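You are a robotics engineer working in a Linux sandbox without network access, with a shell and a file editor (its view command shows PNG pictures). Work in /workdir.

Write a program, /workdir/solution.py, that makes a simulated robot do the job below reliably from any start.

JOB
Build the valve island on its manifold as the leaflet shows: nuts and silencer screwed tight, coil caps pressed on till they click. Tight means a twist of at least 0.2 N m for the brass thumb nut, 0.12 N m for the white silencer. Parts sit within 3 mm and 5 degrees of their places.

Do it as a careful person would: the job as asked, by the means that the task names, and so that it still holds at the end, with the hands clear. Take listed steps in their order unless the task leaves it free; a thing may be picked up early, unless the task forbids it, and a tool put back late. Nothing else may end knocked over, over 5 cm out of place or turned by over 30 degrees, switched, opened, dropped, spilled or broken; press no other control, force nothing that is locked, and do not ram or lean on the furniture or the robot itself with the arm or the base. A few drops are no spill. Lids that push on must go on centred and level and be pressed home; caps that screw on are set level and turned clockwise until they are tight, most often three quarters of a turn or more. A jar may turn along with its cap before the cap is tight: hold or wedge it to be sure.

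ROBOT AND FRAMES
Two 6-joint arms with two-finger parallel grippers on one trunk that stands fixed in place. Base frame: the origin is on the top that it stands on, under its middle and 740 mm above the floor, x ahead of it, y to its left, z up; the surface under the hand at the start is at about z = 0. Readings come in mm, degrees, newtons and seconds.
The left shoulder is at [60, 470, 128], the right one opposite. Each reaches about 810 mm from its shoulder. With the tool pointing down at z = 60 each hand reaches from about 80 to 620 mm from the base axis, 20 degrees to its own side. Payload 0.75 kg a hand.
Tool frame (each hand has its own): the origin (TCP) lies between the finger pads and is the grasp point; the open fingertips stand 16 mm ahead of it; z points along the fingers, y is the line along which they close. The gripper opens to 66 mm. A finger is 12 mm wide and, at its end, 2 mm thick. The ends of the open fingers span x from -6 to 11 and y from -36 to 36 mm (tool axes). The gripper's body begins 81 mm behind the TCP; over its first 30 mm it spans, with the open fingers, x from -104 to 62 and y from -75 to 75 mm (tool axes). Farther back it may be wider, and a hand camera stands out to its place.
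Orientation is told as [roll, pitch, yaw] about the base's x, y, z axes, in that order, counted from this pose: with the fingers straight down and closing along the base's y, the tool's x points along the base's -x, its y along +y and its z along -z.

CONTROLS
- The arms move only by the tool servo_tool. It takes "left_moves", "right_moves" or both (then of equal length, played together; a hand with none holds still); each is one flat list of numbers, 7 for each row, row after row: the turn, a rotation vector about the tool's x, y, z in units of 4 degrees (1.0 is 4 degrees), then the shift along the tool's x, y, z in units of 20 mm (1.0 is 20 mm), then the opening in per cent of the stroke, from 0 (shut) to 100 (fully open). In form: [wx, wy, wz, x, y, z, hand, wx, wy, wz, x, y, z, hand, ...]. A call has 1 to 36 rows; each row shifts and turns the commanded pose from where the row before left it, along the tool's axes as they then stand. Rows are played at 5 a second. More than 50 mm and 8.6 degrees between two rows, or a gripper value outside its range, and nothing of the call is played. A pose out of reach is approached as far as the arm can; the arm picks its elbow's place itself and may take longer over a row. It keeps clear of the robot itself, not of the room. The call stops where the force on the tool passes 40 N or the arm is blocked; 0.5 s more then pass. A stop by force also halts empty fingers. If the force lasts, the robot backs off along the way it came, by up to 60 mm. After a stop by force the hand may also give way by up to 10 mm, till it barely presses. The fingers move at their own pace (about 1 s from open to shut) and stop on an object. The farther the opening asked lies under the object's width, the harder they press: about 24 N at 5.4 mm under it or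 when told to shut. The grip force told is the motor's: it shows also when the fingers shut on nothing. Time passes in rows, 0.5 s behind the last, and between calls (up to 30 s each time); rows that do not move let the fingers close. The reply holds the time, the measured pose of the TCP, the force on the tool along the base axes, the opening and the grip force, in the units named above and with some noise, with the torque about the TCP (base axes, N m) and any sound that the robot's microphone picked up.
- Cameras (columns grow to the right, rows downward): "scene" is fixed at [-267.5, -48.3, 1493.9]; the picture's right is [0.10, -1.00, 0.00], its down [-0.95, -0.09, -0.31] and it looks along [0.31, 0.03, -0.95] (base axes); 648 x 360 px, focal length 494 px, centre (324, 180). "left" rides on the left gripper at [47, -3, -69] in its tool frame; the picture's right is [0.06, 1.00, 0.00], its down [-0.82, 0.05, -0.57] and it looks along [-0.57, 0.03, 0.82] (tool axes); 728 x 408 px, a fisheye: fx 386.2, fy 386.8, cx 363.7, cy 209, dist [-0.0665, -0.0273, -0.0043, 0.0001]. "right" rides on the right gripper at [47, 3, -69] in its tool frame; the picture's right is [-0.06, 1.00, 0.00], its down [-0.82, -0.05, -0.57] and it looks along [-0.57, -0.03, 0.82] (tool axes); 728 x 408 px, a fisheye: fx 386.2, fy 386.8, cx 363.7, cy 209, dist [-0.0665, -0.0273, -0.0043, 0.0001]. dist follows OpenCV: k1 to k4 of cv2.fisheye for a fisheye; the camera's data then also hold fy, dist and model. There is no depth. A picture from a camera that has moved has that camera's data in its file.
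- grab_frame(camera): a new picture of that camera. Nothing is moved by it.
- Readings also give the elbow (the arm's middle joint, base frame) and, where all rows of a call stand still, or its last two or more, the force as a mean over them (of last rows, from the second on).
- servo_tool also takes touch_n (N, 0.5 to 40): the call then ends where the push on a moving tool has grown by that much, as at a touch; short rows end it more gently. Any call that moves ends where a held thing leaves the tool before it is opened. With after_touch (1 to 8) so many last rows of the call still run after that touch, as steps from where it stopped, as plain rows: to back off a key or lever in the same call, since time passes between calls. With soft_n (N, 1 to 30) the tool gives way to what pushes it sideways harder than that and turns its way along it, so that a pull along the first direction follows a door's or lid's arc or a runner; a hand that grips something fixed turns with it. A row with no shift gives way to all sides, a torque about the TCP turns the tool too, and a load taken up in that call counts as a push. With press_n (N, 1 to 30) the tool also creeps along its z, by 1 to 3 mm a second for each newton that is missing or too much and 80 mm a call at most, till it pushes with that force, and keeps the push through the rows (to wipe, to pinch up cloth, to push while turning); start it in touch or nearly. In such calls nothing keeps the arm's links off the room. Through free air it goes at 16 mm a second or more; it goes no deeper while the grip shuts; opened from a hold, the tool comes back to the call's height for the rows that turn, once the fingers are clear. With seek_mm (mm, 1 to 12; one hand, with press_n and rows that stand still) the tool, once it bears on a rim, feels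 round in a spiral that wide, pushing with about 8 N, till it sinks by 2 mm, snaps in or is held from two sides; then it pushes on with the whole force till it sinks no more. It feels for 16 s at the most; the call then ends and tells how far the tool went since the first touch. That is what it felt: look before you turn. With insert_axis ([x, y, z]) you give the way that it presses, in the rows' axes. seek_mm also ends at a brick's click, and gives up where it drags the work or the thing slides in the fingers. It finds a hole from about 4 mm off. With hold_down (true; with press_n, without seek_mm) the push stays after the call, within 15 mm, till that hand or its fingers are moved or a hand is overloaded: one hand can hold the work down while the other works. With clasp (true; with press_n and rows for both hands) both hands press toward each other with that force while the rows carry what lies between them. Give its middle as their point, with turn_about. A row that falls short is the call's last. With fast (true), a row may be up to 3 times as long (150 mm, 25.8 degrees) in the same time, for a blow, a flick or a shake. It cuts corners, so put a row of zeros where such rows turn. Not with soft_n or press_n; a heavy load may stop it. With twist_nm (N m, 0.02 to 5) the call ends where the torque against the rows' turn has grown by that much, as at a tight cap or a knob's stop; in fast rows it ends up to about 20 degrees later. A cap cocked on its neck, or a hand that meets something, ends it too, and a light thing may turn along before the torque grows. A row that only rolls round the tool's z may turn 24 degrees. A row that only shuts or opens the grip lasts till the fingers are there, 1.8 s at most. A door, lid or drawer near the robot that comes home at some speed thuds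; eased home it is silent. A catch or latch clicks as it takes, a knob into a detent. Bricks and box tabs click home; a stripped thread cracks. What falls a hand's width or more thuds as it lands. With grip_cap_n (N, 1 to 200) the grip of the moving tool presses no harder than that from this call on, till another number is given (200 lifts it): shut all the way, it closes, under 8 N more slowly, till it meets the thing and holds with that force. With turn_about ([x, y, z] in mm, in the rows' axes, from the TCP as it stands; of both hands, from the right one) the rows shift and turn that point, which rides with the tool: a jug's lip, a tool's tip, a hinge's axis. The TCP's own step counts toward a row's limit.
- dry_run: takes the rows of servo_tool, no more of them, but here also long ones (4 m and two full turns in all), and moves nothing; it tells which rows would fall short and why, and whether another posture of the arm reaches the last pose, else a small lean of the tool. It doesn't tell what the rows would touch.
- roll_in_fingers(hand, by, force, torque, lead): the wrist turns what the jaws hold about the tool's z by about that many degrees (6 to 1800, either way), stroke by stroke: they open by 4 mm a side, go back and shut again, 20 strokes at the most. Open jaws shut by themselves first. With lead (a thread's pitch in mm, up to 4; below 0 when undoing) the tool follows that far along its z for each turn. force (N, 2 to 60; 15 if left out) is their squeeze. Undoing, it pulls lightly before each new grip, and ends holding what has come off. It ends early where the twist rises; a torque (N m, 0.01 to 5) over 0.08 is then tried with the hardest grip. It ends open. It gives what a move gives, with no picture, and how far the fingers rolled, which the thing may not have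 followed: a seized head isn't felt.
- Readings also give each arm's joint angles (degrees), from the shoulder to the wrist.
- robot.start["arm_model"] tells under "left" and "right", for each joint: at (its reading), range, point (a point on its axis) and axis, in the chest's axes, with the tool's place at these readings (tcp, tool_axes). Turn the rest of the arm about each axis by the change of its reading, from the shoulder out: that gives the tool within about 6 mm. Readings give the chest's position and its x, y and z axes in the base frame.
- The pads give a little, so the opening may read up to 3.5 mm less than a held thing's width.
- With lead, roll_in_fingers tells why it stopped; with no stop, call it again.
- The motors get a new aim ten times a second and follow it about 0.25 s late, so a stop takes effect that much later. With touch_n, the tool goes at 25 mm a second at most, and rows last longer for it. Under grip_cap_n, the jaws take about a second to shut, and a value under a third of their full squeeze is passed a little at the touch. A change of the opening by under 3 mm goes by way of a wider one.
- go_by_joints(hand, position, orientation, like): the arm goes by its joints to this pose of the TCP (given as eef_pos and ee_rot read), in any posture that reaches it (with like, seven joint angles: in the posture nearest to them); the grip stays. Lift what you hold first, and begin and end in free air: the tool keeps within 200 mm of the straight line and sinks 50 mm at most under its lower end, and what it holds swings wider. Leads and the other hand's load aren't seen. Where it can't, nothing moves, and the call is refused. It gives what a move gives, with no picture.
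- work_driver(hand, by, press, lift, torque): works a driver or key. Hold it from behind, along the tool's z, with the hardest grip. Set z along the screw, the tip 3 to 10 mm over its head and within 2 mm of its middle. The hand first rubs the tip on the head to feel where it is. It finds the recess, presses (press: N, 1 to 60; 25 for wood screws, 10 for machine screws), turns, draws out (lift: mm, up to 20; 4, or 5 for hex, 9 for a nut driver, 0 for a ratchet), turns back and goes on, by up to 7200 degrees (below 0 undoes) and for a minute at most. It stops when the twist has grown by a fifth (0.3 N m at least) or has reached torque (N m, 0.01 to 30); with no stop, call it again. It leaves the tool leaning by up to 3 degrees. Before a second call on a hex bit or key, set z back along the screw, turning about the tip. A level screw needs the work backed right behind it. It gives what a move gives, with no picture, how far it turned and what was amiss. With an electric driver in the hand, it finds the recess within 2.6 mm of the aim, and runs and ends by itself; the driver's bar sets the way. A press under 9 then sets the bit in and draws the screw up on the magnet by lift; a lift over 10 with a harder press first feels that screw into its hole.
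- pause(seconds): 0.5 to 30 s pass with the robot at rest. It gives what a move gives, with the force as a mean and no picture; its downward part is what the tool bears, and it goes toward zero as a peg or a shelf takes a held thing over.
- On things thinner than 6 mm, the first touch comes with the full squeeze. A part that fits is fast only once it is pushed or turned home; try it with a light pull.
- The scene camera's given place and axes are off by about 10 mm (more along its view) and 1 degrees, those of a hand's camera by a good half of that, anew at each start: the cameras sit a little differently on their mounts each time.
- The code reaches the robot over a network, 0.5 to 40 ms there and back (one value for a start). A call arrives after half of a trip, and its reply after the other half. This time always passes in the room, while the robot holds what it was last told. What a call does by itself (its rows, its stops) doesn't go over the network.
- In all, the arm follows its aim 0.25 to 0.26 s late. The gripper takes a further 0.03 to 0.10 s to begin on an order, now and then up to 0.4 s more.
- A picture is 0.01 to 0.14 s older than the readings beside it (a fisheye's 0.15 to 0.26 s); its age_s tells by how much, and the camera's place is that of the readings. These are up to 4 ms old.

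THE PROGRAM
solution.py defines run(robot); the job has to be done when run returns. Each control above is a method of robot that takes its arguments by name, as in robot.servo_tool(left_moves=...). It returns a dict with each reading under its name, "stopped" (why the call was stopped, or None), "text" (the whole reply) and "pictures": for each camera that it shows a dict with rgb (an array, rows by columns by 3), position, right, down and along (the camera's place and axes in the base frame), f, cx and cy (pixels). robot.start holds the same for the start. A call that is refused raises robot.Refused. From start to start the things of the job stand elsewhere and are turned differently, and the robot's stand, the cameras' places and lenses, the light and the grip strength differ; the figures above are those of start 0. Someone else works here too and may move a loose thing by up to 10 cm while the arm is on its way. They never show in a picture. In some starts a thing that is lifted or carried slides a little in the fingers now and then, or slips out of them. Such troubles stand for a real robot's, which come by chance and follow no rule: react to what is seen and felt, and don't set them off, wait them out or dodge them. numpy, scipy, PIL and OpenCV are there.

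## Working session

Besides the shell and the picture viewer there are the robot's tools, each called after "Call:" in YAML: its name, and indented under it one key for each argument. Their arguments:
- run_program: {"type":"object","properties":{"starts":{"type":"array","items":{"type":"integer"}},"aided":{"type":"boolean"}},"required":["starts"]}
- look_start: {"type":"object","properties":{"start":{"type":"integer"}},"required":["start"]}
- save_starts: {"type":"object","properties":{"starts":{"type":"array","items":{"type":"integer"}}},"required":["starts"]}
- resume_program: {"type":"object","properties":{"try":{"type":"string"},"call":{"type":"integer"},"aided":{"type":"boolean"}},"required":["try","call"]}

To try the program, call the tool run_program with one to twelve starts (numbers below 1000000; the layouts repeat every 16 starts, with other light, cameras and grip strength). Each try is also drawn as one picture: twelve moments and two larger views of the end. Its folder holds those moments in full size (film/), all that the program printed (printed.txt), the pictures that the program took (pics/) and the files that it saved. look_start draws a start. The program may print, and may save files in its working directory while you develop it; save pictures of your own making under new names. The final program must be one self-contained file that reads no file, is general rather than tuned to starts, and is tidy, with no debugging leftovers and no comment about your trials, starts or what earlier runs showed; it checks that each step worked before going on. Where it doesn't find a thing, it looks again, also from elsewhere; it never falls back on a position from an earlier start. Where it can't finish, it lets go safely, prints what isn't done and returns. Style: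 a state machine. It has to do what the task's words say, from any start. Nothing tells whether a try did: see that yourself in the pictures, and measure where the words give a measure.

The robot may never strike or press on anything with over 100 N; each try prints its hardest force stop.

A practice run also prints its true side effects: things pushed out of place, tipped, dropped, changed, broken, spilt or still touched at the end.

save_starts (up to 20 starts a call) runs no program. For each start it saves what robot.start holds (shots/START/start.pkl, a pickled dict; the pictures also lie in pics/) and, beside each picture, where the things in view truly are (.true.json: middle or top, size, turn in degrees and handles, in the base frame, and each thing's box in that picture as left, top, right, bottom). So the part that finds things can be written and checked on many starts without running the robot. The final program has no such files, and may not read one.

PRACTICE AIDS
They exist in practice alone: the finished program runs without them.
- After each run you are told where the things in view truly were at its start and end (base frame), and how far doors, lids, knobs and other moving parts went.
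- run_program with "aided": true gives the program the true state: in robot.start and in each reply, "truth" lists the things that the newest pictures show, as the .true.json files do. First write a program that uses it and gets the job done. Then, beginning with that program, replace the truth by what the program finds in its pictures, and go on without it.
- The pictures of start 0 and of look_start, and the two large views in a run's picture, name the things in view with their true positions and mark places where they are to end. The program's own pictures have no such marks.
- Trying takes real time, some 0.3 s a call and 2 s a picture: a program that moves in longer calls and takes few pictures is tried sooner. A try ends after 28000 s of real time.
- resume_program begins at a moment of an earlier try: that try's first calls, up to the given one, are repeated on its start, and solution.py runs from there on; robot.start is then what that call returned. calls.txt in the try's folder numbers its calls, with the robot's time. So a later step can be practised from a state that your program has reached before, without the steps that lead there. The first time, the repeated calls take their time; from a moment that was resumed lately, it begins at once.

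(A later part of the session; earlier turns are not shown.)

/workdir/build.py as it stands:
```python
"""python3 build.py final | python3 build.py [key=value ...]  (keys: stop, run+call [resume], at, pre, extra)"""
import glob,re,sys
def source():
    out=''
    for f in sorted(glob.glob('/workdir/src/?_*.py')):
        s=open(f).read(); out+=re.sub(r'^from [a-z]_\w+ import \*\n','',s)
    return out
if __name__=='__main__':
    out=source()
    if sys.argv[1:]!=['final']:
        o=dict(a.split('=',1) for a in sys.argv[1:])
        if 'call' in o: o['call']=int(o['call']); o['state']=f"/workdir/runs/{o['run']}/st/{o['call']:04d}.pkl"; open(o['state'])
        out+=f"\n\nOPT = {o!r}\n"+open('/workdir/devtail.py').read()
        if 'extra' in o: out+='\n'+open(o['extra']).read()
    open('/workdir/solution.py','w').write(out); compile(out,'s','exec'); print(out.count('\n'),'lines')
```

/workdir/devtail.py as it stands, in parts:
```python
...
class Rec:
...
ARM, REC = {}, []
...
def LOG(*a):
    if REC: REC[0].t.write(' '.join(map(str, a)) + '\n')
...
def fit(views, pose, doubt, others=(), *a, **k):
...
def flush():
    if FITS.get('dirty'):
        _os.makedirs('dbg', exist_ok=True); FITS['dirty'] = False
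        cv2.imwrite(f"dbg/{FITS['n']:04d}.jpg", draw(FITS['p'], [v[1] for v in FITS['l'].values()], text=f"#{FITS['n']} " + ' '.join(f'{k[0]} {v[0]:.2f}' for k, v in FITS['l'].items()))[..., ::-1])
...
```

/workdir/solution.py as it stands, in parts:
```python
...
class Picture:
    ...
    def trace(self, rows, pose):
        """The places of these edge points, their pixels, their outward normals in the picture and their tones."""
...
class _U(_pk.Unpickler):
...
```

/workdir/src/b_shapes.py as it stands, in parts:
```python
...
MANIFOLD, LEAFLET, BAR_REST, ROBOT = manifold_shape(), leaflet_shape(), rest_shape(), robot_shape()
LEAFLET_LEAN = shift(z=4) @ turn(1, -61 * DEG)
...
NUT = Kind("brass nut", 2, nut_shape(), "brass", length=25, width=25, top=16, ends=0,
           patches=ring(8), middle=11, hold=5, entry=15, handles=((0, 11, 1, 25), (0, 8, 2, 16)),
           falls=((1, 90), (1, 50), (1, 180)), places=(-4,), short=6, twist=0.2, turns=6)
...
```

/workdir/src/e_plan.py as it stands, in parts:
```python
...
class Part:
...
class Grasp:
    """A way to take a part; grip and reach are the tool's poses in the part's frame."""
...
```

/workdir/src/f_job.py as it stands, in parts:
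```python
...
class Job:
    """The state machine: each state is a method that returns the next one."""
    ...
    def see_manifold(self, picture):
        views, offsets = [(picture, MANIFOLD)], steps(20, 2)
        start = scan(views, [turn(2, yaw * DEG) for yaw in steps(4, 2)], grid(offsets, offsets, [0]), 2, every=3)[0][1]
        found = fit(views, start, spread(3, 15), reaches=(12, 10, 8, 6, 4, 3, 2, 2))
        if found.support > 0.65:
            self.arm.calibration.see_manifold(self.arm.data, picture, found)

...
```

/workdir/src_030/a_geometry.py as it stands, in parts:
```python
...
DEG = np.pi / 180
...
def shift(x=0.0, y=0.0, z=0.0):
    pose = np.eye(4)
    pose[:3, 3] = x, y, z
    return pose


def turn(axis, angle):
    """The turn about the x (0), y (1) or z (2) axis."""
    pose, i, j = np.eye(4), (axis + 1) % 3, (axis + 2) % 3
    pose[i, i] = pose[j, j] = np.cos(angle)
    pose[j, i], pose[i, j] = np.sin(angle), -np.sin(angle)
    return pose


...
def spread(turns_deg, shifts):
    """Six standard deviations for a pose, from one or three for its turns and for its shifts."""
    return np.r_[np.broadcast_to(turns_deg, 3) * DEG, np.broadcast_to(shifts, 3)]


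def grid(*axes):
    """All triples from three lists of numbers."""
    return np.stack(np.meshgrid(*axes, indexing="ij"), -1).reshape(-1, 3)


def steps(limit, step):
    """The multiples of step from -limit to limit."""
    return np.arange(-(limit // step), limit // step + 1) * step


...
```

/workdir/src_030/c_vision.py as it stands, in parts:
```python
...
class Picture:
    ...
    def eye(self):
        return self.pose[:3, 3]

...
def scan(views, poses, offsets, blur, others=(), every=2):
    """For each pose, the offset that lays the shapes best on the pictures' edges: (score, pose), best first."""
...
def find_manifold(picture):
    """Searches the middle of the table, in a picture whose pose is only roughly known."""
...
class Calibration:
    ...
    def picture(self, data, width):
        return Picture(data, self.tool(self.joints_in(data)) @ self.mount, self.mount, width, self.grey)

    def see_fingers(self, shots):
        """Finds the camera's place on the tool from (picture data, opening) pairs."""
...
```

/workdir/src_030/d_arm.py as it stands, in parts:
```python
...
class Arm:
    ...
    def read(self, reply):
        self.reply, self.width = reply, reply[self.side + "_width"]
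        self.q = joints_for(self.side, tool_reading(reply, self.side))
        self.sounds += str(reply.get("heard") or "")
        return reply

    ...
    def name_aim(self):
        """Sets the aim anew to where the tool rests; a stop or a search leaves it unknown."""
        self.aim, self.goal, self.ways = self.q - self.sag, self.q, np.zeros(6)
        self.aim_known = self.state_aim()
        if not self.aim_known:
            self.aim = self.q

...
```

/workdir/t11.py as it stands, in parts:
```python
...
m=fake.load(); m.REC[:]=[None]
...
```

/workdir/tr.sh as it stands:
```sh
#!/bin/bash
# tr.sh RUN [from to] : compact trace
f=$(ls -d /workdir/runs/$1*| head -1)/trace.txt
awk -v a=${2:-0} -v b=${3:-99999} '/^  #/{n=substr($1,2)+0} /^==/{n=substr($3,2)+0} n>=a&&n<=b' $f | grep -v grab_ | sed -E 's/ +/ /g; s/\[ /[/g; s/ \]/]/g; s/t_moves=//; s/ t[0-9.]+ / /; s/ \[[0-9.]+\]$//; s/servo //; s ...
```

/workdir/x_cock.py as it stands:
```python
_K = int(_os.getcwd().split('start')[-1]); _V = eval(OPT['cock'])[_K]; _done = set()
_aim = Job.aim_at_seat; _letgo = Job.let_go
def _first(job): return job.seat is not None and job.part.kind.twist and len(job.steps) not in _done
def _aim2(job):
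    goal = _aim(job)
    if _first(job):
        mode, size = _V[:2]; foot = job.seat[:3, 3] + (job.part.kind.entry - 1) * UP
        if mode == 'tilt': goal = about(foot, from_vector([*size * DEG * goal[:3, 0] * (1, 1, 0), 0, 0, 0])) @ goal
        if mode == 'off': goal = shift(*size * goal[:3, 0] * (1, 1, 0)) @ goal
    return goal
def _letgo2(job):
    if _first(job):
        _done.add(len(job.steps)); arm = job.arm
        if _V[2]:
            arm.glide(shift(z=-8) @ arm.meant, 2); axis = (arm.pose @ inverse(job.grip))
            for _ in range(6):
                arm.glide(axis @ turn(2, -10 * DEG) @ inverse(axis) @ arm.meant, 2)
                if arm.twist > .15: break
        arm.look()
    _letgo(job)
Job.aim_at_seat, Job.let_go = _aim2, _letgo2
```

```bash
cd /workdir; for k in 161 162 163 165 168; do echo "--- $k"; W=330 ./tr.sh 032_start$k 150 | grep -A4 seek_mm | grep -v 'fit ' | cut -c1-330; done; grep -h seek_mm runs/032_start170/trace.txt | cut -c100-600
```

```text
--- 161
 #205 l 4 press_n=12 seek_mm=4 [-22.9 119.4 91.5] e[-2. 0.3 -6.3] w24.1 g33.7 F[-3.1, 3.1, -4.0] T-0.00 ['the left tool went since the first touch: [-2.3, 0.8, -10.0]', 'stopped in row 4 (left hand): it sank and bears again, or is held from two sides; the commanded pose is now the measured one']
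 #206 go_by l [-22.9 119.4 91.5] e[0. 0. 0.] w24.1 g33.3 F[0.7, -0.2, -1.8] T-0.01
 #208 l 1 [-22.9 119.4 91.5] e[0. 0. 0.] w24.1 g33.2 F[-0.1, -0.4, -1.8] T0.01
 #209 l 3 [-22.9 119.4 91.6] e[-0. -0. 0.1] w33.3 g0.1 F[-0.3, -0.4, -0.4] T0.02
== screw @209 brass nut[-22. 120.] part [-20.8 119.59 70.94 -0.09]
--
 #288 r 4 press_n=12 seek_mm=4 [-23.2 -119.7 92.4] e[-0.7 0.8 -6.9] w24.5 g33.4 F[0.4, 1.2, 2.8] T0.02 ['the right tool went since the first touch: [-1.8, 0.5, -10.9]', 'stopped in row 4 (right hand): it sank and bears again, or is held from two sides; the commanded pose is now the measured one']
 #289 go_by r [-23.2 -119.8 92.5] e[0. -0.1 0.1] w24.5 g32.4 F[1.7, 1.4, 0.5] T0.01
 #291 r 1 [-23.2 -119.8 92.5] e[0. 0. 0.] w24.5 g33.3 F[1.7, 2.1, 0.3] T0.03
 #292 r 3 [-22.6 -120.5 92.4] e[0.6 -0.7 -0.1] w33.2 g0.0 F[-1.0, -1.9, -1.3] T-0.00
== screw @292 brass nut[-22. -120.] part [-20.85 -119.99 70.57 179.64]
--
 #365 r 4 press_n=12 seek_mm=4 [24.8 -120.3 78.] e[-2.7 0.2 0.9] w20.7 g33.6 F[-1.7, -1.6, 1.0] T-0.02 ['the right tool went since the first touch: [-3.3, -1.2, -3.5]', 'stopped in row 4 (right hand): it sank and bears again, or is held from two sides; the commanded pose is now the measured one']
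 #366 go_by r [24.8 -120.3 78.1] e[0. -0. 0.1] w20.7 g32.4 F[1.8, 1.8, -1.9] T0.00
 #368 r 1 [24.8 -120.3 78.1] e[0. 0. 0.] w20.7 g32.8 F[2.2, 1.7, -2.4] T-0.01
 #369 r 3 [25.2 -120.6 78.2] e[0.3 -0.3 0.1] w30.0 g0.0 F[1.5, 0.7, -0.5] T0.03
== screw @369 silencer[27. -120.] part [27.66 -119.32 27.74 -59.6]
--- 162
 #171 l 4 press_n=12 seek_mm=4 [-42.5 117.2 49.3] e[-18.4 -3.3 -47.6] w24.2 g32.5 F[-5.7, 3.0, 12.0] T-0.05 ['the left tool went since the first touch: [-18.2, -2.2, -51.8]']
 #172 go_by l [-42.5 117.2 49.5] e[0. 0. 0.2] w24.2 g33.3 F[1.9, -0.7, 0.7] T0.05
 #173 l 6 [-42.6 116.9 49.3] e[-0.1 -0.3 8.] w24.2 g33.4 F[-5.0, 6.4, 18.9] T-0.01
 #174 l 7 [-44.3 118.2 49.6] e[-2.1 0.7 8.4] w24.2 g33.3 F[-4.4, 5.3, 5.9] T0.36
 #176 l 1 [-44.3 118.3 49.6] e[0. 0.1 0.] w24.2 g33.2 F[0.5, 1.6, 1.7] T0.11
--- 163
 #165 l 4 press_n=12 seek_mm=4 [-22.8 -2.2 75.6] e[-1.5 -0.1 -3.2] w16.0 g23.1 F[1.5, -2.9, 4.0] T-0.04 ['the left tool went since the first touch: [-2.3, 1.0, -12.4]', 'stopped in row 4 (left hand): it sank and bears again, or is held from two sides; the commanded pose is now the measured one']
 #166 go_by l [-22.9 -2.2 75.7] e[-0.1 0. 0.1] w16.0 g23.0 F[-1.0, 0.0, -3.3] T0.01
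 #167 l 1 [-22.8 -2.2 75.8] e[0.1 0. 0.1] w16.0 g22.3 F[-0.5, 0.5, -2.9] T-0.00
 #168 l 3 [-22.8 -2.3 76.] e[0.1 -0.1 0.3] w24.6 g0.0 F[0.3, 0.4, -1.5] T-0.03
 #169 l 5 [-21.9 -3.3 96.9] e[0.9 -1.2 1.7] w24.6 g0.0 F[0.8, 0.6, -3.3] T0.04
--- 165
 #268 r 4 press_n=12 seek_mm=4 [-21.3 -118. 92.3] e[0.3 1.2 -5.2] w24.6 g30.0 F[-1.3, -2.8, -1.9] T-0.01 ['the right tool went since the first touch: [-0.1, 0.6, -10.1]', 'stopped in row 4 (right hand): it sank and bears again, or is held from two sides; the commanded pose is now the measured one']
 #269 go_by r [-21.7 -117.9 93.5] e[-0.4 0.1 1.2] w24.6 g29.6 F[-2.1, -3.2, -2.5] T0.01
 #270 r 5 [-20.6 -118.6 89.8] e[0.7 -0.5 5.5] w24.8 g30.1 F[-0.8, -0.2, 12.8] T-0.04
 #271 r 6 [-20.8 -119. 86.8] e[0.5 -1.1 2.7] w24.4 g30.1 F[-3.5, -5.9, 6.3] T0.02
 #272 r 6 [-20.8 -119.1 86.6] e[0.5 -1.3 2.8] w24.3 g30.1 F[-2.6, -2.9, 9.1] T0.06
--- 168
 #233 r 4 press_n=12 seek_mm=4 [-21.3 -122.9 91.3] e[0.7 -1.5 -6.7] w24.7 g28.4 F[-0.9, -0.2, 1.2] T-0.02 ['the right tool went since the first touch: [0.5, -2.1, -11.1]', 'stopped in row 4 (right hand): it sank and bears again, or is held from two sides; the commanded pose is now the measured one']
 #234 go_by r [-21.4 -122.9 91.3] e[-0.1 0. -0.] w24.7 g27.9 F[0.6, 1.4, -1.2] T0.03
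 #235 r 5 [-21.6 -122.6 90.3] e[-0.2 0.3 7.] w24.9 g28.1 F[-3.8, -3.0, 12.5] T0.00
 #236 r 7 [-22.1 -121.8 87.6] e[-0.5 1.1 4.4] w25.2 g28.5 F[-0.9, -0.5, 6.3] T-0.03
 #237 r 7 [-22.1 -121.9 87.3] e[-0.1 0.8 4.1] w24.9 g28.1 F[1.6, 0.5, 7.8] T0.04
F[0.4, 0.2, 3.3] T-0.01 t1210.1 ['the right tool went since the first touch: [-1.3, -3.5, -5.2]', 'stopped in row 4 (right hand): it sank and bears again, or is held from two sides; the commanded pose is now the measured one'] [18.2]
```

```bash
cd /workdir; export OMP_NUM_THREADS=1 OPENBLAS_NUM_THREADS=1; W=200 ./tr.sh 032_start168 306 356 | grep -v '^ fit' | cut -c1-170 | head -60; sed -n '/^class Calibration/,/^def /p' src/c_vision.py; python3 measure.py runs/030_start170
```

```text
 #306 r 6 [-118.2 -304.6 75.8] e[-0. -0.4 0.9] w21.5 g27.8 F[-0.8, -0.6, -4.5] T0.03
== mount @306 silencer[27. -120.] part [-118.17 -304.58 -0.91 0.]
 #307 r 17 [23.7 -123.5 90.7] e[-3.3 -3.6 -7.1] w21.5 g28.1 F[-5.4, -4.3, -0.6] T0.03
 #309 r 9 [28.8 -129.1 84.9] e[1.4 0.7 1.7] w21.5 g28.7 F[1.8, 0.2, 2.0] T-0.00
 #310 r 9 [28.6 -128.5 83.7] e[1.2 1.2 0.4] w21.5 g28.2 F[1.3, 0.2, 2.2] T0.01
 #311 r 9 [28.4 -128.7 82.5] e[1. 1. -0.8] w21.5 g28.0 F[1.4, 0.4, 2.3] T0.05
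 #312 r 9 [29.6 -128.6 83.6] e[2.2 1.1 0.3] w21.5 g28.4 F[1.3, 0.2, 2.4] T0.02
 landed [27.38 -129.75 83.26] [0.02 -0.03 -0.06 -2.18 1.16 -0.07] sag [-0.03 0.83 0.73 0.05 -0.14 -0.06]
 #313 r 3 [28.6 -128.3 78.8] e[1.2 1.5 2.5] w21.5 g28.2 F[0.1, 0.8, 12.0] T0.00
 #314 r 3 [30.9 -128.2 78.6] e[3.5 1.6 7.8] w21.5 g27.6 F[-0.9, -2.8, 15.5] T0.00
 #315 r 5 [35.6 -128.5 77.7] e[8.2 1.3 14.9] w21.5 g27.6 F[0.0, -3.1, 21.2] T0.01
 #316 r 7 [38.4 -131.9 74.9] e[11.6 -3.4 11.7] w21.5 g27.7 F[-3.7, -8.0, 14.2] T-0.01
 #317 r 7 [39.6 -133.7 74.] e[13.2 -6.7 10.4] w21.5 g28.2 F[-0.8, -7.1, 15.1] T0.10
 #318 r 7 [39.9 -135.4 73.] e[13.8 -9.7 9.1] w21.5 g27.7 F[-2.1, -9.6, 14.4] T0.07
 #319 r 7 [39.9 -136.2 72.4] e[14. -11.9 8.2] w21.6 g27.8 F[-2.8, -11.8, 14.9] T0.13
 #320 r 7 [40.5 -137.1 71.8] e[14.1 -14.2 7.1] w21.8 g28.4 F[-4.9, -13.5, 15.1] T0.20
 #322 r 1 [40.6 -136.8 73.6] e[0.2 0.4 1.8] w21.8 g28.3 F[-4.3, -2.9, -1.5] T-0.03
 #323 r 3 [41.2 -136.6 73.9] e[0.7 0.5 2.] w31.0 g0.1 F[-1.2, -1.1, -1.3] T0.00
== screw @323 silencer[27. -120.] part [40.59 -124.54 23.57 -49.31]
 #324 r 3 [41.6 -137.1 73.9] e[1.2 0. 2.1] w34.6 g0.0 F[-1.6, -1.8, 0.1] T-0.03
 #325 r 10 [27. -119.9 79.9] e[1.5 0.3 -1.1] w34.6 g0.1 F[-4.7, -4.8, -1.0] T0.03
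 #326 r 13 [27.6 -119. 79.9] e[2.1 1.2 -1.1] w34.6 g0.0 F[-2.8, -1.3, -0.2] T0.02
 #327 r 8 [27.1 -119. 77.3] e[1.5 1.2 0.3] w34.6 g0.1 F[0.6, 0.7, 2.9] T-0.00
 #328 r 9 [27.4 -120.3 76.7] e[1.9 -0.1 -0.3] w34.6 g0.1 F[1.7, 0.3, 1.4] T0.02
 landed [25.51 -120.14 77.] [-0.05 -0.12 -0.01 1.9 0.32 0.34] sag [-0.03 1.01 0.4 0.22 -0.03 -0.27]
 #329 r 3 p_cap_n=24 [27. -121.3 74.3] e[1.5 -1.2 -2.7] w0.0 g16.6 F[-1.9, -1.1, 0.4] T0.06
!! screw Trouble('the fingers missed the silencer')
== recover @329 silencer[27. -120.] part [40.59 -124.54 23.57 -49.31]
 #330 r 3 [26.6 -121.3 74.1] e[1.1 -1.1 -2.9] w7.8 g0.0 F[-1.1, -0.9, 0.9] T0.01
 #331 r 8 [26.9 -121. 116.2] e[1.4 -0.8 -0.8] w7.8 g0.2 F[0.3, 0.4, -3.8] T0.01
== search @331 silencer[27. -120.] part [40.59 -124.54 23.57 -49.31]
 #332 r 2 [27. -120.9 116.6] e[1.5 -0.7 -0.4] w7.8 g0.1 F[-0.8, 0.9, -3.1] T0.03
 #333 r 36 [0.6 -95.5 179.6] e[0.2 -1.1 -0.8] w65.9 g0.0 F[0.8, -0.2, -3.5] T0.00
 #335 r 2 [0.6 -95.4 180.] e[0.2 -1. -0.4] w65.9 g0.1 F[0.5, -0.2, -3.3] T0.00
 #336 r 27 [74.7 -178.7 178.3] e[2.1 -1. -2.1] w65.9 g0.1 F[-6.0, -4.2, -1.9] T-0.01
 #338 r 2 [74.8 -178.6 178.4] e[2.2 -0.9 -2.] w65.9 g0.1 F[-4.7, -2.7, -1.4] T-0.00
 #339 r 9 [29.6 -190. 257.1] e[0.4 -1.7 2.6] w65.9 g0.0 F[-1.3, -1.7, -3.5] T0.03
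 #341 r 2 [29.7 -190. 257.4] e[0.5 -1.7 2.9] w65.9 g0.0 F[-1.4, -1.2, -4.0] T0.07
 #342 r 12 [-14.6 -141.5 253.6] e[1. 0.2 -0.8] w65.9 g0.0 F[6.9, 5.1, 3.9] T0.00
== search @343 silencer[27. -120.] part [47.8 -223.7 11.15 153.04]
 #344 r 2 [-15. -141.7 253.8] e[0.6 -0. -0.6] w65.9 g0.0 F[5.5, 4.5, 3.1] T0.06
 #345 r 12 [44.5 -172.9 86.3] e[0.6 -0. -0.5] w65.9 g0.1 F[0.2, 1.1, 2.6] T-0.00
 #347 r 2 [43.7 -173.4 96.5] e[-0.2 -0.5 0.5] w65.9 g0.0 F[-0.1, -0.2, -3.7] T-0.02
 #348 r 27 [78.9 -215.8 85.7] e[0.1 1.2 -1.1] w65.9 g0.1 F[1.0, 1.1, 2.0] T-0.02
 #350 r 2 [77.5 -216.6 95.] e[-1.3 0.4 -1.] w65.9 g0.1 F[-0.3, -0.7, -4.9] T-0.05
 #351 r 10 [65.2 -191.9 140.7] e[-1.3 -0.1 -3.4] w65.9 g0.0 F[-7.4, -5.8, -2.7] T0.05
 #353 r 2 [65.3 -191.8 140.8] e[-1.2 0. -3.3] w65.9 g0.1 F[-7.0, -5.0, -1.9] T0.03
 #354 r 12 [66.8 -196.6 143.2] e[1. -0.7 -0.8] w65.9 g0.1 F[-6.5, -3.3, -1.0] T-0.03
== choose @355 silencer[27. -120.] part [47.84 -223.37 11.03 153.43]
!! choose StopIteration()
== recover @355 silencer[27. -120.] part [47.84 -223.37 11.03 153.43]
 #356 r 3 [67.1 -196.5 143.2] e[1.3 -0.6 -0.8] w65.9 g0.0 F[-5.8, -2.5, -1.1] T0.01
class Calibration:
    """Where an arm's tool and camera truly are in the world, given its joint readings."""

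    DOUBT = np.r_[np.array([30, 0.5, 0.5, 4, 4, 4]) * DEG, 1000, 1000, 15]
    WOBBLE = spread(0.12, 0.35)

    def __init__(self, side, told_mount):
        self.side, self.told_mount, self.seen_mount = side, told_mount, told_mount
        self.sightings, self.grey = [], 150.0
        self.adopt(np.zeros(15))

    def adopt(self, values):
        """The values: the base's yaw, five joint offsets, the base's place, the camera's move on its mount."""
        self.values, self.offsets = values, np.r_[0, values[1:6]]
        self.base = shift(*values[6:9]) @ turn(2, values[0])
        self.mount = from_vector(values[9:]) @ self.seen_mount

    def tool(self, q):
        return self.base @ forward(self.side, q + self.offsets)

    def joints(self, tool):
        return joints_for(self.side, inverse(self.base) @ tool) - self.offsets

    def joints_in(self, data):
        return joints_for(self.side, camera_reading(data) @ inverse(self.told_mount))

    def picture(self, data, width):
        return Picture(data, self.tool(self.joints_in(data)) @ self.mount, self.mount, width, self.grey)

    def see_fingers(self, shots):
        """Finds the camera's place on the tool from (picture data, opening) pairs."""
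        views = [(Picture(data, self.told_mount, None, width), finger_shape(width)) for data, width in shots]
        start = scan(views, [np.eye(4)], grid(steps(12, 1), steps(12, 1), steps(24, 2)), blur=2.5, every=4)[0][1]
        found = fit(views, start, spread(0.6, 8), reaches=(10, 8, 6, 4, 3, 2, 2))
        self.seen_mount = inverse(found.pose) @ self.told_mount
        self.adopt(self.values)
        return found.support > 0.6

    def see_manifold(self, data, picture, found):
        """Adds a view in which the manifold was found, and fits the values to all such views."""
        camera = inverse(found.pose) @ picture.pose
        carry = adjoint(inverse(camera))
        covariance = carry @ np.linalg.inv(found.information + np.diag(1 / spread(5, 30) ** 2)) @ carry.T
        weights = np.linalg.inv(np.linalg.cholesky(covariance + np.diag(self.WOBBLE ** 2)))
        if not self.sightings:
            base = inverse(shift(*found.pose[:2, 3]) @ turn(2, heading(found.pose)))
            self.adopt(np.r_[heading(base), np.zeros(5), base[:3, 3], np.zeros(6)])
        self.sightings.append((self.joints_in(data), camera, weights))

        def misfit(values):
            self.adopt(values)
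            gaps = [w @ to_vector(inverse(self.tool(q) @ self.mount) @ seen) for q, seen, w in self.sightings]
            return np.concatenate([*gaps, values[:9] / self.DOUBT, values[9:] / spread(0.3, 0.25)])

        scale = np.r_[[DEG] * 6, [4] * 3, spread(1, 4)]
        self.adopt(least_squares(misfit, self.values, loss="soft_l1", x_scale=scale, ftol=1e-4).x)
start170 nutL [-0.5  0.6 -1. ] tilt 1.2 s0.63 v6 | nutR [-0.2 -0.2  5.7] tilt 1.8 s0.49 v6 | sil [-0.2  0.1  2.3] tilt 0.3 s0.36 v6
```

View /workdir/runs/032_start168/film.png

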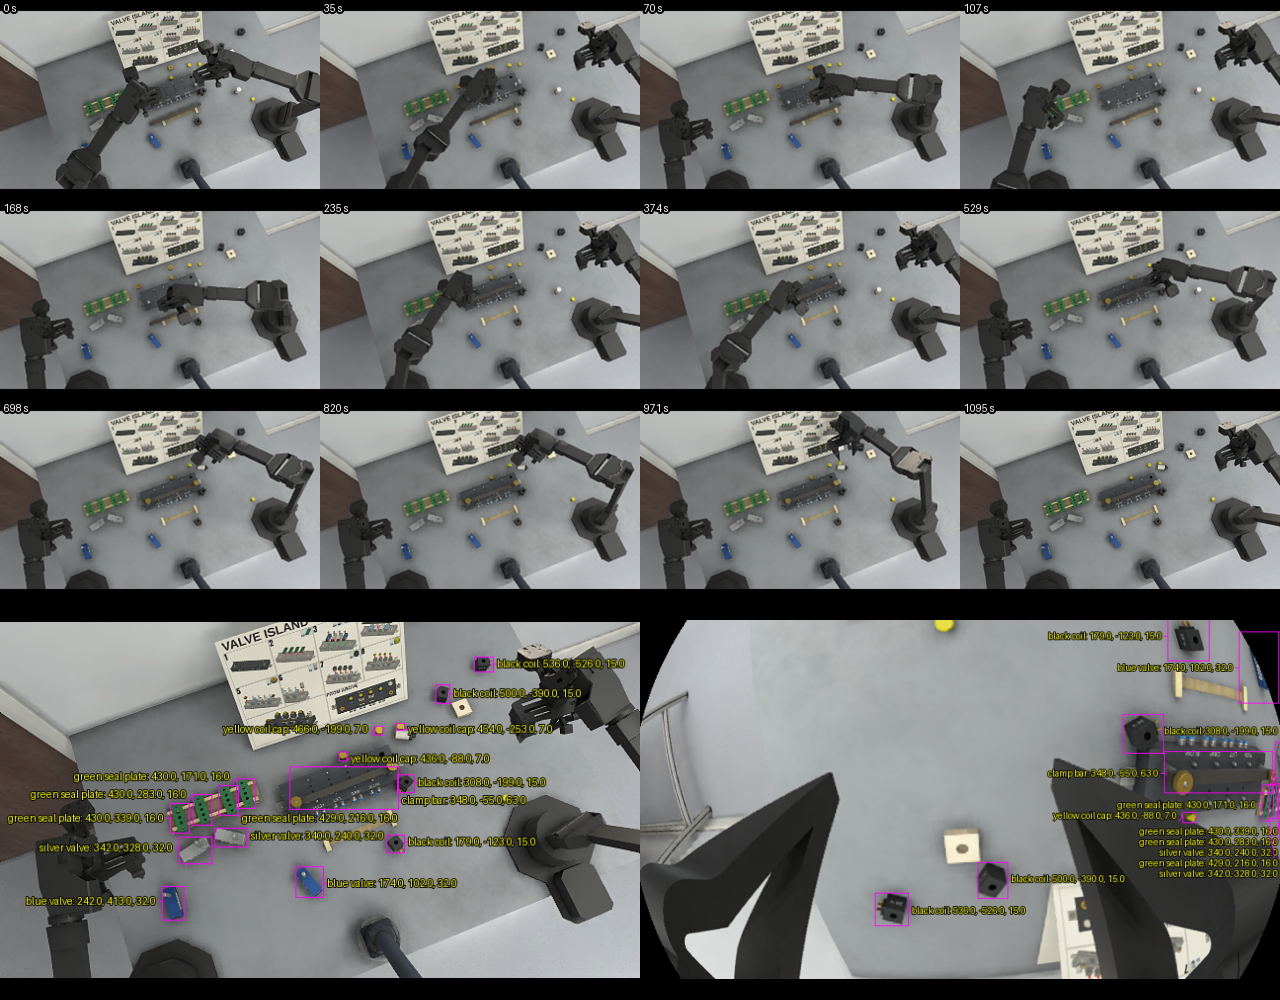

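```bash
cd /workdir; cat > x_170.py <<'E'
import glob as _g
def run(robot):
    rec = Rec(robot, 0); REC[:] = [rec]; QUIET[0] += 1
    S = _pk.load(open(sorted(_g.glob('/workdir/shots/*/start.pkl'))[0], 'rb')); rec.start = S
    def load(f):
        d = _js.load(open(f[:-3] + 'json')); d['rgb'] = cv2.imread(f)[..., ::-1].copy(); return d
    job = Job(rec)
    for arm in job.arms:
        fs = sorted(_g.glob(f'/workdir/runs/030_start170/pics/*_{arm.side}.png'))[1:]; c = arm.calibration
        c.see_fingers([(load(fs[0]), 23), (load(fs[1]), 66)])
        for f in fs[2:8]:
            d = load(f); p = c.picture(d, 66); v = [(p, MANIFOLD)]
            if not c.sightings: r = find_manifold(p)
            else:
                o = steps(20, 2); r = fit(v, scan(v, [turn(2, y * DEG) for y in steps(4, 2)], grid(o, o, [0]), 2, every=3)[0][1], spread(3, 15), reaches=(12, 10, 8, 6, 4, 3, 2, 2))
            if r.support > .68: c.see_manifold(d, p, r)
        LOG('sightings', len(c.sightings))
    QUIET[0] -= 1
    reply = rec.pause(seconds=0.5)
    for arm in job.arms: arm.read(reply); arm.opening = arm.width; arm.name_aim()
    job.fixed = {ROBOT: job.arms[0].calibration.base, MANIFOLD: np.eye(4), LEAFLET: shift(x=120) @ LEAFLET_LEAN}
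    job.parts = [Part(k, s, mounted=True) for k, s in job.steps[:10]]; job.steps = job.steps[10:11]
    job.arm, job.calibrated, job.seat = job.arms[1], True, job.steps[0][1]
    job.part = Part(NUT, job.seat, fast=True); job.parts.append(job.part)
    job.grasp = Grasp(job.arm, job.part, np.eye(4), np.eye(4), 25, 11, 0)
    try: job.run(job.check)
    except Exception: LOG(_tb.format_exc()); print(_tb.format_exc()[-600:])
    flush()
E
python3 build.py extra=x_170.py
```

```text
2270 lines
```

Call:
resume_program:
  try: "030_start170"
  call: 601
  aided: true

```text
start 170: the program ran to its end; ended at 1234 s after 95 calls; force stops 0; side effects: none; picture: runs/033_start170/film.png
truly, at the start (base frame, mm): green seal plate middle [330.0, 339.0, 16.0], turned -90.0 degrees; blue valve middle [90.0, 267.0, 32.0], turned 148.0 degrees; black coil middle [341.0, -164.0, 15.0], turned -92.0 degrees; green seal plate middle [330.0, 283.0, 16.0], turned -90.0 degrees; silver valve middle [171.0, 350.0, 32.0], turned -178.0 degrees; black coil middle [280.0, -441.0, 15.0], turned -12.0 degrees; green seal plate middle [331.0, 230.0, 16.0], turned -87.0 degrees; silver valve middle [351.0, 84.0, 32.0], turned 161.0 degrees; black coil middle [2.0, -301.0, 15.0], turned 88.0 degrees; green seal plate middle [330.0, 171.0, 16.0], turned -90.0 degrees; blue valve middle [232.0, 386.0, 32.0], turned -31.0 degrees; black coil middle [211.0, -399.0, 15.0], turned 35.0 degrees; clamp bar middle [141.0, -53.0, 12.0], turned -88.0 degrees; yellow coil cap middle [77.0, -129.0, 7.0], turned 138.0 degrees; yellow coil cap middle [297.0, -346.0, 7.0], turned 171.0 degrees; yellow coil cap middle [196.0, -184.0, 7.0], turned -78.0 degrees
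truly, at the end (base frame, mm): green seal plate middle [270.0, -127.0, 34.0], turned -90.0 degrees; blue valve middle [270.0, 17.0, 67.0], turned -90.0 degrees; black coil middle [341.0, -164.0, 15.0], turned -92.0 degrees; green seal plate middle [271.0, -79.0, 34.0], turned -90.0 degrees; silver valve middle [270.0, -79.0, 67.0], turned -90.0 degrees; black coil middle [280.0, -441.0, 15.0], turned -12.0 degrees; green seal plate middle [271.0, -31.0, 34.0], turned -90.0 degrees; silver valve middle [270.0, -31.0, 67.0], turned -90.0 degrees; black coil middle [2.0, -301.0, 15.0], turned 88.0 degrees; green seal plate middle [270.0, 17.0, 34.0], turned -90.0 degrees; blue valve middle [271.0, -127.0, 67.0], turned -90.0 degrees; black coil middle [211.0, -399.0, 15.0], turned 35.0 degrees; clamp bar middle [248.0, -54.0, 63.0], turned -90.0 degrees; yellow coil cap middle [77.0, -129.0, 7.0], turned 138.0 degrees; yellow coil cap middle [297.0, -346.0, 7.0], turned 171.0 degrees; yellow coil cap middle [196.0, -184.0, 7.0], turned -78.0 degrees
The brass nut binds before it is down.
The valve island is built.
```

```bash
cd /workdir; W=170 ./tr.sh 033_start170 0 60 | grep -v 'fit group'| head -110; grep -E '^==' runs/033_start170/trace.txt | cut -c1-40 | tr '\n' ' '; tail -12 runs/033_start170/trace.txt | cut -c1-170
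```

```text
sightings 5
sightings 6
 #1 pause r seconds=0.5 [-23.9 -119.9 106.7] e[-17. -39.6 -186.5] w36.8 g0.0 F[0.6, 1.6, -2.0] T-0.00
 #2 go_by l [9.7 463.5 279.3] e[-0.4 0. 0.8] w66.3 g0.0 F[2.2, -0.9, -1.4] T0.00
 #3 go_by r [-23.8 -119.7 107.] e[0.1 0.2 0.3] w36.8 g0.0 F[1.1, 2.1, -0.6] T0.00
== check @3 brass nut[-22. -120.] part [-22. -120. 67. 0.]
 fit brass nut s0.23 n146 at [-22.05 -120.28 66.91 0.] tilt 0.0 d [0.02 0.04 0. -0.05 -0.28 -0.09]
 fit brass nut s0.76 n146 at [-22.25 -120.06 72.34 0.] tilt 0.6 d [-0.47 -0.41 -0. -0.25 -0.06 -0.66]
 #5 r 2 [-23.8 -119.7 107.1] e[0.1 0.2 0.4] w36.8 g0.0 F[2.0, 2.3, -1.1] T0.01
 #6 r 7 [54.2 -125.2 130.1] e[0.5 -0. 0.5] w65.7 g0.1 F[-4.3, -4.4, -2.0] T0.01
 fit brass nut s0.20 n296 at [-22.11 -120.26 66.99 -0.] tilt 0.1 d [0.05 0.06 -0. -0.11 -0.26 -0.01]
 fit brass nut s0.78 n306 at [-22.29 -120.19 72.47 0.] tilt 0.4 d [0.23 0.27 0. -0.29 -0.19 -0.53]
 #8 r 2 [54.3 -125.1 130.2] e[0.6 0.1 0.6] w65.7 g0.1 F[-2.8, -3.5, -1.7] T-0.04
 #9 r 17 [-39.4 -193. 135.2] e[0.6 0.7 5.5] w65.7 g0.0 F[3.1, 3.5, 0.1] T0.01
 fit brass nut s0.21 n446 at [-22.22 -120.23 66.87 -0.] tilt 0.1 d [0.06 0.04 -0. -0.22 -0.23 -0.13]
 fit brass nut s0.79 n463 at [-22.12 -120.31 72.79 -0.] tilt 0.6 d [-0.42 0.4 0. -0.12 -0.31 -0.21]
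 #11 r 2 [-39.7 -193.3 134.9] e[0.3 0.4 5.2] w36.7 g0.1 F[3.1, 3.1, -0.1] T0.03
 #12 r 6 [-21.7 -121.9 114.6] e[0.2 -1.8 -3.4] w36.7 g0.0 F[-0.9, -0.6, 2.2] T0.01
== unscrew @12 brass nut[-22. -120.] part [-22.12 -120.31 72.79 -0.]
 #13 r 3 [-21.7 -121.9 114.5] e[0.2 -1.8 -3.5] w36.7 g0.0 F[-0.3, -1.3, 2.0] T0.01
 #14 r 10 [-20.8 -119.8 93.7] e[0.6 1.5 -0.3] w36.7 g0.0 F[0.3, 0.9, 2.5] T0.05
 #15 r 8 [-21.5 -120.5 91.8] e[-0.1 0.9 -2.2] w36.7 g0.0 F[0.1, -0.3, 0.6] T-0.01
 #16 r 3 p_cap_n=200.0 [-21.4 -120.4 91.8] e[0. 1. -2.2] w24.7 g26.9 F[0.6, 0.9, 1.9] T0.02
 #17 r 25 [-22.3 -119.7 92.2] e[-0.9 1.6 -1.8] w24.7 g26.9 F[0.4, 1.8, 4.2] T-0.02
 #18 r 5 [-21.4 -121. 116.9] e[0.1 0.4 0.9] w24.7 g27.0 F[0.3, 1.3, -3.8] T0.01
== mount @18 brass nut[-22. -120.] part [-22.12 -120.31 72.79 -0.]
 #19 r 25 [-22.1 -119.6 115.5] e[-0.6 0.5 -0.7] w24.1 g26.7 F[0.5, 0.9, 1.8] T-0.01
 fit brass nut s0.93 n99 at [-22.4 -120.03 94.76 -150.01] tilt 0.5 d [0.03 -0.16 -0. -0.04 0.46 -1.35]
 fit brass nut s0.91 n99 at [-22.28 -119.93 94.54 -150.01] tilt 0.4 d [0.04 -0.07 0. -0.19 0.43 -0.17]
 fit brass nut s0.75 n102 at [-20.45 -117.7 92.02 -150.05] tilt 4.6 d [0.05 -0.17 0. -0.36 0.45 -0.26]
 #21 r 8 [-21. -119.8 104.] e[0.3 0.2 -0.4] w24.1 g27.2 F[1.1, 0.6, 1.5] T-0.02
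 landed [-21.3 -119.98 104.46] [-0.15 0.05 0.1 -0.32 -0.1 0.44] sag [-0.12 0.95 0.42 0.02 0.02 -0.13]
 #22 r 3 [-21.5 -119.9 97.2] e[-0.2 0. -0.2] w24.1 g26.7 F[-0.1, 1.0, 2.4] T-0.03
 #23 r 4 [-21.3 -119.3 92.1] e[0.1 0.7 2.7] w24.1 g26.5 F[-0.9, -0.2, 12.7] T-0.03
 #24 r 3 [-21.5 -119.4 90.] e[-0.2 0.5 5.] w24.1 g26.9 F[-1.8, -3.8, 15.1] T-0.01
 #25 r 1 [-21.5 -119.4 90.2] e[0. -0. 0.2] w24.1 g27.2 F[3.2, 1.1, -2.8] T0.02
 #26 r 3 [-23. -119.3 90.3] e[-1.5 0.2 0.3] w33.3 g0.0 F[0.7, 1.2, -1.6] T0.01
== screw @26 brass nut[-22. -120.] part [-21.56 -119.68 69.44 -150.06]
 #27 r 3 [-23.4 -118.9 90.3] e[-1.8 0.5 0.3] w37.2 g0.0 F[3.1, 3.7, 0.8] T0.01
 #28 r 9 [-22.3 -118. 90.3] e[-0.7 1.5 0.3] w37.2 g0.0 F[-0.1, 1.1, -0.5] T0.01
 #29 r 9 [-23.4 -120.5 90.3] e[0. 0.1 0.3] w37.2 g0.0 F[1.5, 1.1, 2.9] T-0.01
 landed [-23.38 -120.58 90.] [0.16 0.17 0.06 0.05 -0.08 -0.35] sag [-0.13 0.86 0.49 0.04 -0.1 -0.1]
 #30 r 3 p_cap_n=200.0 [-23.2 -120.4 90.] e[0.2 0.2 0.] w24.4 g27.3 F[-0.6, 0.2, 8.0] T0.00
 #31 r 25 wist_nm=0.1 [-21. -121.3 89.2] e[2.4 -0.7 -0.8] w24.4 g27.2 F[3.0, 1.3, 9.8] T0.04
 #32 r 3 [-23.3 -120.7 88.5] e[0.1 -0.1 -1.5] w37.5 g0.0 F[0.0, -0.9, 1.5] T0.08
 #33 r 15 [-24.1 -120.7 87.7] e[-0.7 -0.1 -2.3] w37.5 g0.1 F[-0.2, 0.2, 0.9] T0.04
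 #34 r 9 [-23.5 -120.7 89.5] e[-0.1 -0.1 -0.5] w37.5 g0.1 F[0.1, 0.3, 2.1] T-0.02
 landed [-23.38 -120.58 90.] [-0.23 -0.12 -0.33 -0.12 0.08 0.49] sag [-0.13 0.86 0.49 0.04 -0.1 -0.23]
 #35 r 3 p_cap_n=200.0 [-23.4 -120.6 89.2] e[0. -0. -0.8] w24.5 g27.0 F[0.0, 0.1, 7.1] T-0.08
 #36 r 25 wist_nm=0.1 [-20.9 -121.3 88.2] e[2.5 -0.7 -1.8] w24.5 g27.0 F[2.6, 0.6, 7.5] T0.04
 #37 r 3 [-23.2 -121.3 87.] e[0.2 -0.8 -3.] w37.3 g0.0 F[1.0, 1.6, 2.1] T0.05
 #38 r 15 [-24.4 -121. 86.4] e[-1.1 -0.5 -3.6] w37.3 g0.0 F[-0.3, -0.3, 0.4] T0.01
 #39 r 9 [-24. -119.7 90.1] e[-0.6 0.9 0.1] w37.3 g0.1 F[0.6, 1.4, 2.1] T0.00
 landed [-23.38 -120.58 90.] [-0.04 -0.13 -0.14 -0.18 -1.04 -0.1] sag [-0.13 0.86 0.49 0.04 -0.1 -0.24]
 #40 r 3 p_cap_n=200.0 [-23.1 -120.5 89.8] e[0.3 0.1 -0.2] w24.5 g27.2 F[0.4, -0.3, 6.7] T-0.02
 #41 r 25 wist_nm=0.1 [-21.3 -121.1 89.] e[2.1 -0.5 -1.] w24.5 g26.8 F[1.3, 0.0, 3.3] T0.07
 #42 r 3 [-22.8 -120.3 88.6] e[0.6 0.3 -1.4] w37.2 g0.1 F[-0.1, -0.9, 0.6] T-0.00
 #43 r 15 [-24.8 -120.6 87.4] e[-1.5 -0.1 -2.6] w37.2 g0.1 F[-1.0, 0.3, 1.3] T0.02
 #44 r 9 [-23.2 -120.8 90.3] e[0.2 -0.2 0.3] w37.2 g0.0 F[0.0, 1.1, 2.4] T-0.02
 landed [-23.38 -120.58 90.] [-0.04 -0.23 0.06 0.1 0.24 -0.32] sag [-0.13 0.86 0.49 0.04 -0.1 -0.3]
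 #45 r 3 p_cap_n=200.0 [-23.1 -120.7 89.9] e[0.3 -0.1 -0.1] w24.5 g27.0 F[0.4, 1.0, 7.7] T-0.02
 #46 r 25 wist_nm=0.1 [-21.3 -121.2 89.1] e[2.1 -0.6 -0.9] w24.4 g27.7 F[2.4, -0.5, 3.4] T0.07
 #47 r 3 [-22.9 -120.2 88.8] e[0.5 0.4 -1.2] w37.3 g0.1 F[-0.9, 0.4, 1.3] T0.05
 #48 r 15 [-24.2 -121.1 87.] e[-0.8 -0.5 -3.] w37.3 g0.0 F[-0.2, -0.5, 0.6] T-0.01
 #49 r 9 [-24.2 -119.9 89.8] e[-0.8 0.7 -0.2] w37.3 g0.1 F[-0.6, 0.1, 2.5] T-0.02
 landed [-23.38 -120.58 90.] [0.06 -0.33 -0.04 -0.45 -0.96 0.17] sag [-0.13 0.86 0.49 0.04 -0.1 -0.37]
 #50 r 3 p_cap_n=200.0 [-23.7 -120.7 89.1] e[-0.3 -0.1 -0.9] w24.5 g26.9 F[0.5, 1.1, 5.0] T-0.00
 #51 r 25 wist_nm=0.1 [-20.8 -121.8 88.3] e[2.6 -1.2 -1.7] w24.4 g27.2 F[3.6, 1.4, 7.3] T0.00
 #52 r 3 [-23. -121.5 87.2] e[0.4 -0.9 -2.8] w37.1 g0.1 F[2.6, 0.9, 1.1] T0.04
 #53 r 15 [-23.8 -121.6 86.9] e[-0.4 -1. -3.1] w37.1 g0.0 F[-1.1, -0.5, 0.5] T-0.00
 #54 r 9 [-23.4 -120.4 89.5] e[0. 0.2 -0.5] w37.1 g0.2 F[0.9, 0.6, 2.6] T0.01
 landed [-23.38 -120.58 90.] [-0.15 -0.02 0.17 0.09 -0.15 0.51] sag [-0.13 0.86 0.49 0.04 -0.1 -0.19]
 #55 r 3 p_cap_n=200.0 [-23.2 -120.5 89.1] e[0.2 0.1 -0.9] w24.0 g27.2 F[0.1, -0.1, 6.6] T-0.02
 #56 r 25 wist_nm=0.1 [-21.3 -121.2 88.6] e[2.1 -0.6 -1.4] w23.9 g26.9 F[2.0, 1.4, 3.6] T0.04
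 #57 r 3 [-22.2 -121.5 87.6] e[1.2 -0.9 -2.4] w37.5 g0.0 F[1.6, 2.6, 1.3] T0.06
 #58 r 15 [-23.2 -121.1 87.5] e[0.2 -0.5 -2.5] w37.5 g0.2 F[-0.4, 0.4, -0.2] T-0.04
 #59 r 9 [-22.1 -121. 89.7] e[1.3 -0.4 -0.3] w37.5 g0.1 F[0.6, 1.1, 2.2] T-0.02
 #60 r 9 [-23.2 -120.8 89.7] e[0.2 -0.2 -0.3] w37.5 g0.1 F[0.7, 0.4, 2.5] T0.00
 landed [-23.38 -120.58 90.] [0.06 -0.03 0.06 0.11 0.26 0.32] sag [-0.13 0.86 0.49 0.04 -0.1 -0.48]
== check @3 real 10 cpu 5 brass nut[ -22 == unscrew @12 real 28 cpu 6 brass nut[  == mount @18 real 47 cpu 6 brass nut[ -2 == screw @26 real 69 cpu 6 brass nut[ -2 == tighten @75 real 295 cpu 7 brass nut[ == check @92 real 348 cpu 7 brass nut[ - == choose @93 real 350 cpu 7  part  == finish @93 real 350 cpu 7  part    #91 servo r t_moves=3 [ -25.2 -119.4   88.4] e[-1.7  0.6 -1.6] w37.4 g0.1 F[-0.7, 0.1, 1.4] T-0.04 t1225.7  [1.5]
  #92 servo r t_moves=5 [ -24.4 -118.6  114.3] e[-0.9  1.5  1.3] w37.4 g0.1 F[0.9, 0.5, -3.9] T0.02 t1227.2  [1.4]
== check @92 real 348 cpu 7 brass nut[ -22. -120.] part [ -21.56 -119.68   69.44 -150.06]
  #93 grab_ r    [2.0]
    fit group s0.76 n1056 at [ 0.32 -0.35 -0.19  0.14] tilt 0.1 d [-0.01  0.11  0.14  0.32 -0.35 -0.19]
    fit group s0.74 n1068 at [ 0.19 -0.22 -1.09  0.11] tilt 0.4 d [-0.19  0.33  0.11  0.19 -0.22 -1.09]
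    fit brass nut s0.80 n145 at [ -22.38 -119.95   66.63 -150.  ] tilt 0.3 d [ 0.27  0.07 -0.    0.3  -0.24 -0.37]
    fit brass nut s0.65 n145 at [ -21.76 -120.46   68.16 -150.  ] tilt 0.2 d [ 0.17  0.08 -0.    0.3  -0.5  -0.34]
== choose @93 real 350 cpu 7  part 
== finish @93 real 350 cpu 7  part 
  #94 servo r t_moves=2 [ -24.3 -118.4  114.6] e[-0.8  1.7  1.6] w37.4 g0.0 F[0.6, 0.5, -3.3] T-0.02 t1228.4  [1.2]
  #95 servo r t_moves=23 [   9.1 -358.   271.2] e[-0.4 -0.7  0.8] w66.3 g0.2 F[-3.1, -1.0, -2.9] T-0.04 t1233.6  [4.1]
```

```bash
cd /workdir; export OMP_NUM_THREADS=1 OPENBLAS_NUM_THREADS=1; head -20 t59.py; cat > t70.py <<'E'
import sys,glob,re,importlib.util
sp=importlib.util.spec_from_file_location('sol','/workdir/solution.py'); m=importlib.util.module_from_spec(sp); sys.modules['sol']=m; sp.loader.exec_module(m)
m.REC[:]=[None]
for run in sys.argv[1:]:
    st=[l.split()[1:3] for l in open(run+'/trace.txt') if l.startswith('==')]; out=[]
    for a,b in zip(st,st[1:]):
        if a[0]=='tighten':
            job,name=m._U(open(f"{run}/st/{int(b[1][1:]):04d}.pkl",'rb')).load(); out.append(f"{job.part.kind.name[:5]} {job.part.turns:.2f} ->{b[0]}")
    print(run[-8:],out)
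E
python3 t70.py runs/032_start* runs/033_start170; sed -i 's/Part(NUT, job.seat, fast=True)/Part(NUT, job.seat)/' x_170.py; python3 build.py extra=x_170.py
```

```text
from t11 import *
import time
m.QUIET[0]=1
for call in sys.argv[2:]:
  m.REC[:]=[None]; job=job_of(sys.argv[1],int(call)); m.REC[:]=[]
  m.Arm.admits=lambda *a:True
  t=time.time(); kind,seat=job.steps[0]
  for g in job.options([p for p in job.parts if p.kind is kind and not p.mounted],seat):
    s=job.relay_spot(g); print(call,m.xyh(g.part.pose),round(g.score,1),g.span,g.tool[:3,2],g.landing()[0],g.room(job.things(g.part)),s is not None,round(time.time()-t,1))
    if s is not None: break
start161 ['brass 6.05 ->check', 'brass 6.08 ->check', 'silen 3.05 ->check']
start162 ['brass 6.07 ->check', 'brass 5.93 ->check', 'silen 2.84 ->check']
start163 ['brass 6.39 ->check', 'brass 6.05 ->check', 'silen 3.01 ->check']
start165 ['brass 6.08 ->check', 'brass 5.89 ->check', 'silen 2.98 ->check']
start168 ['brass 6.02 ->check', 'brass 5.92 ->check']
start170 ['brass 6.12 ->check', 'brass 6.34 ->check', 'silen 3.01 ->check']
start170 ['brass 6.14 ->check']
2270 lines
```

Call:
resume_program:
  try: "030_start170"
  call: 601
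  aided: false

```text
start 170: the program ran to its end; ended at 1174 s after 63 calls; force stops 0; side effects: none; picture: runs/034_start170/film.png
truly, at the start (base frame, mm): green seal plate middle [330.0, 339.0, 16.0], turned -90.0 degrees; blue valve middle [90.0, 267.0, 32.0], turned 148.0 degrees; black coil middle [341.0, -164.0, 15.0], turned -92.0 degrees; green seal plate middle [330.0, 283.0, 16.0], turned -90.0 degrees; silver valve middle [171.0, 350.0, 32.0], turned -178.0 degrees; black coil middle [280.0, -441.0, 15.0], turned -12.0 degrees; green seal plate middle [331.0, 230.0, 16.0], turned -87.0 degrees; silver valve middle [351.0, 84.0, 32.0], turned 161.0 degrees; black coil middle [2.0, -301.0, 15.0], turned 88.0 degrees; green seal plate middle [330.0, 171.0, 16.0], turned -90.0 degrees; blue valve middle [232.0, 386.0, 32.0], turned -31.0 degrees; black coil middle [211.0, -399.0, 15.0], turned 35.0 degrees; clamp bar middle [141.0, -53.0, 12.0], turned -88.0 degrees; yellow coil cap middle [77.0, -129.0, 7.0], turned 138.0 degrees; yellow coil cap middle [297.0, -346.0, 7.0], turned 171.0 degrees; yellow coil cap middle [196.0, -184.0, 7.0], turned -78.0 degrees
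truly, at the end (base frame, mm): green seal plate middle [270.0, -127.0, 34.0], turned -90.0 degrees; blue valve middle [270.0, 17.0, 67.0], turned -90.0 degrees; black coil middle [341.0, -164.0, 15.0], turned -92.0 degrees; silver valve middle [270.0, -79.0, 67.0], turned -90.0 degrees; black coil middle [280.0, -441.0, 15.0], turned -12.0 degrees; silver valve middle [270.0, -31.0, 67.0], turned -90.0 degrees; black coil middle [2.0, -301.0, 15.0], turned 88.0 degrees; green seal plate middle [270.0, 17.0, 34.0], turned -90.0 degrees; blue valve middle [271.0, -127.0, 67.0], turned -90.0 degrees; black coil middle [211.0, -399.0, 15.0], turned 35.0 degrees; clamp bar middle [248.0, -54.0, 63.0], turned -90.0 degrees; yellow coil cap middle [77.0, -129.0, 7.0], turned 138.0 degrees; yellow coil cap middle [297.0, -346.0, 7.0], turned 171.0 degrees; yellow coil cap middle [196.0, -184.0, 7.0], turned -78.0 degrees; yellow coil cap middle [274.0, -386.0, 7.0], turned 26.0 degrees; brass thumb nut middle [248.0, 65.0, 74.0], turned 140.0 degrees
The valve island is built.
```

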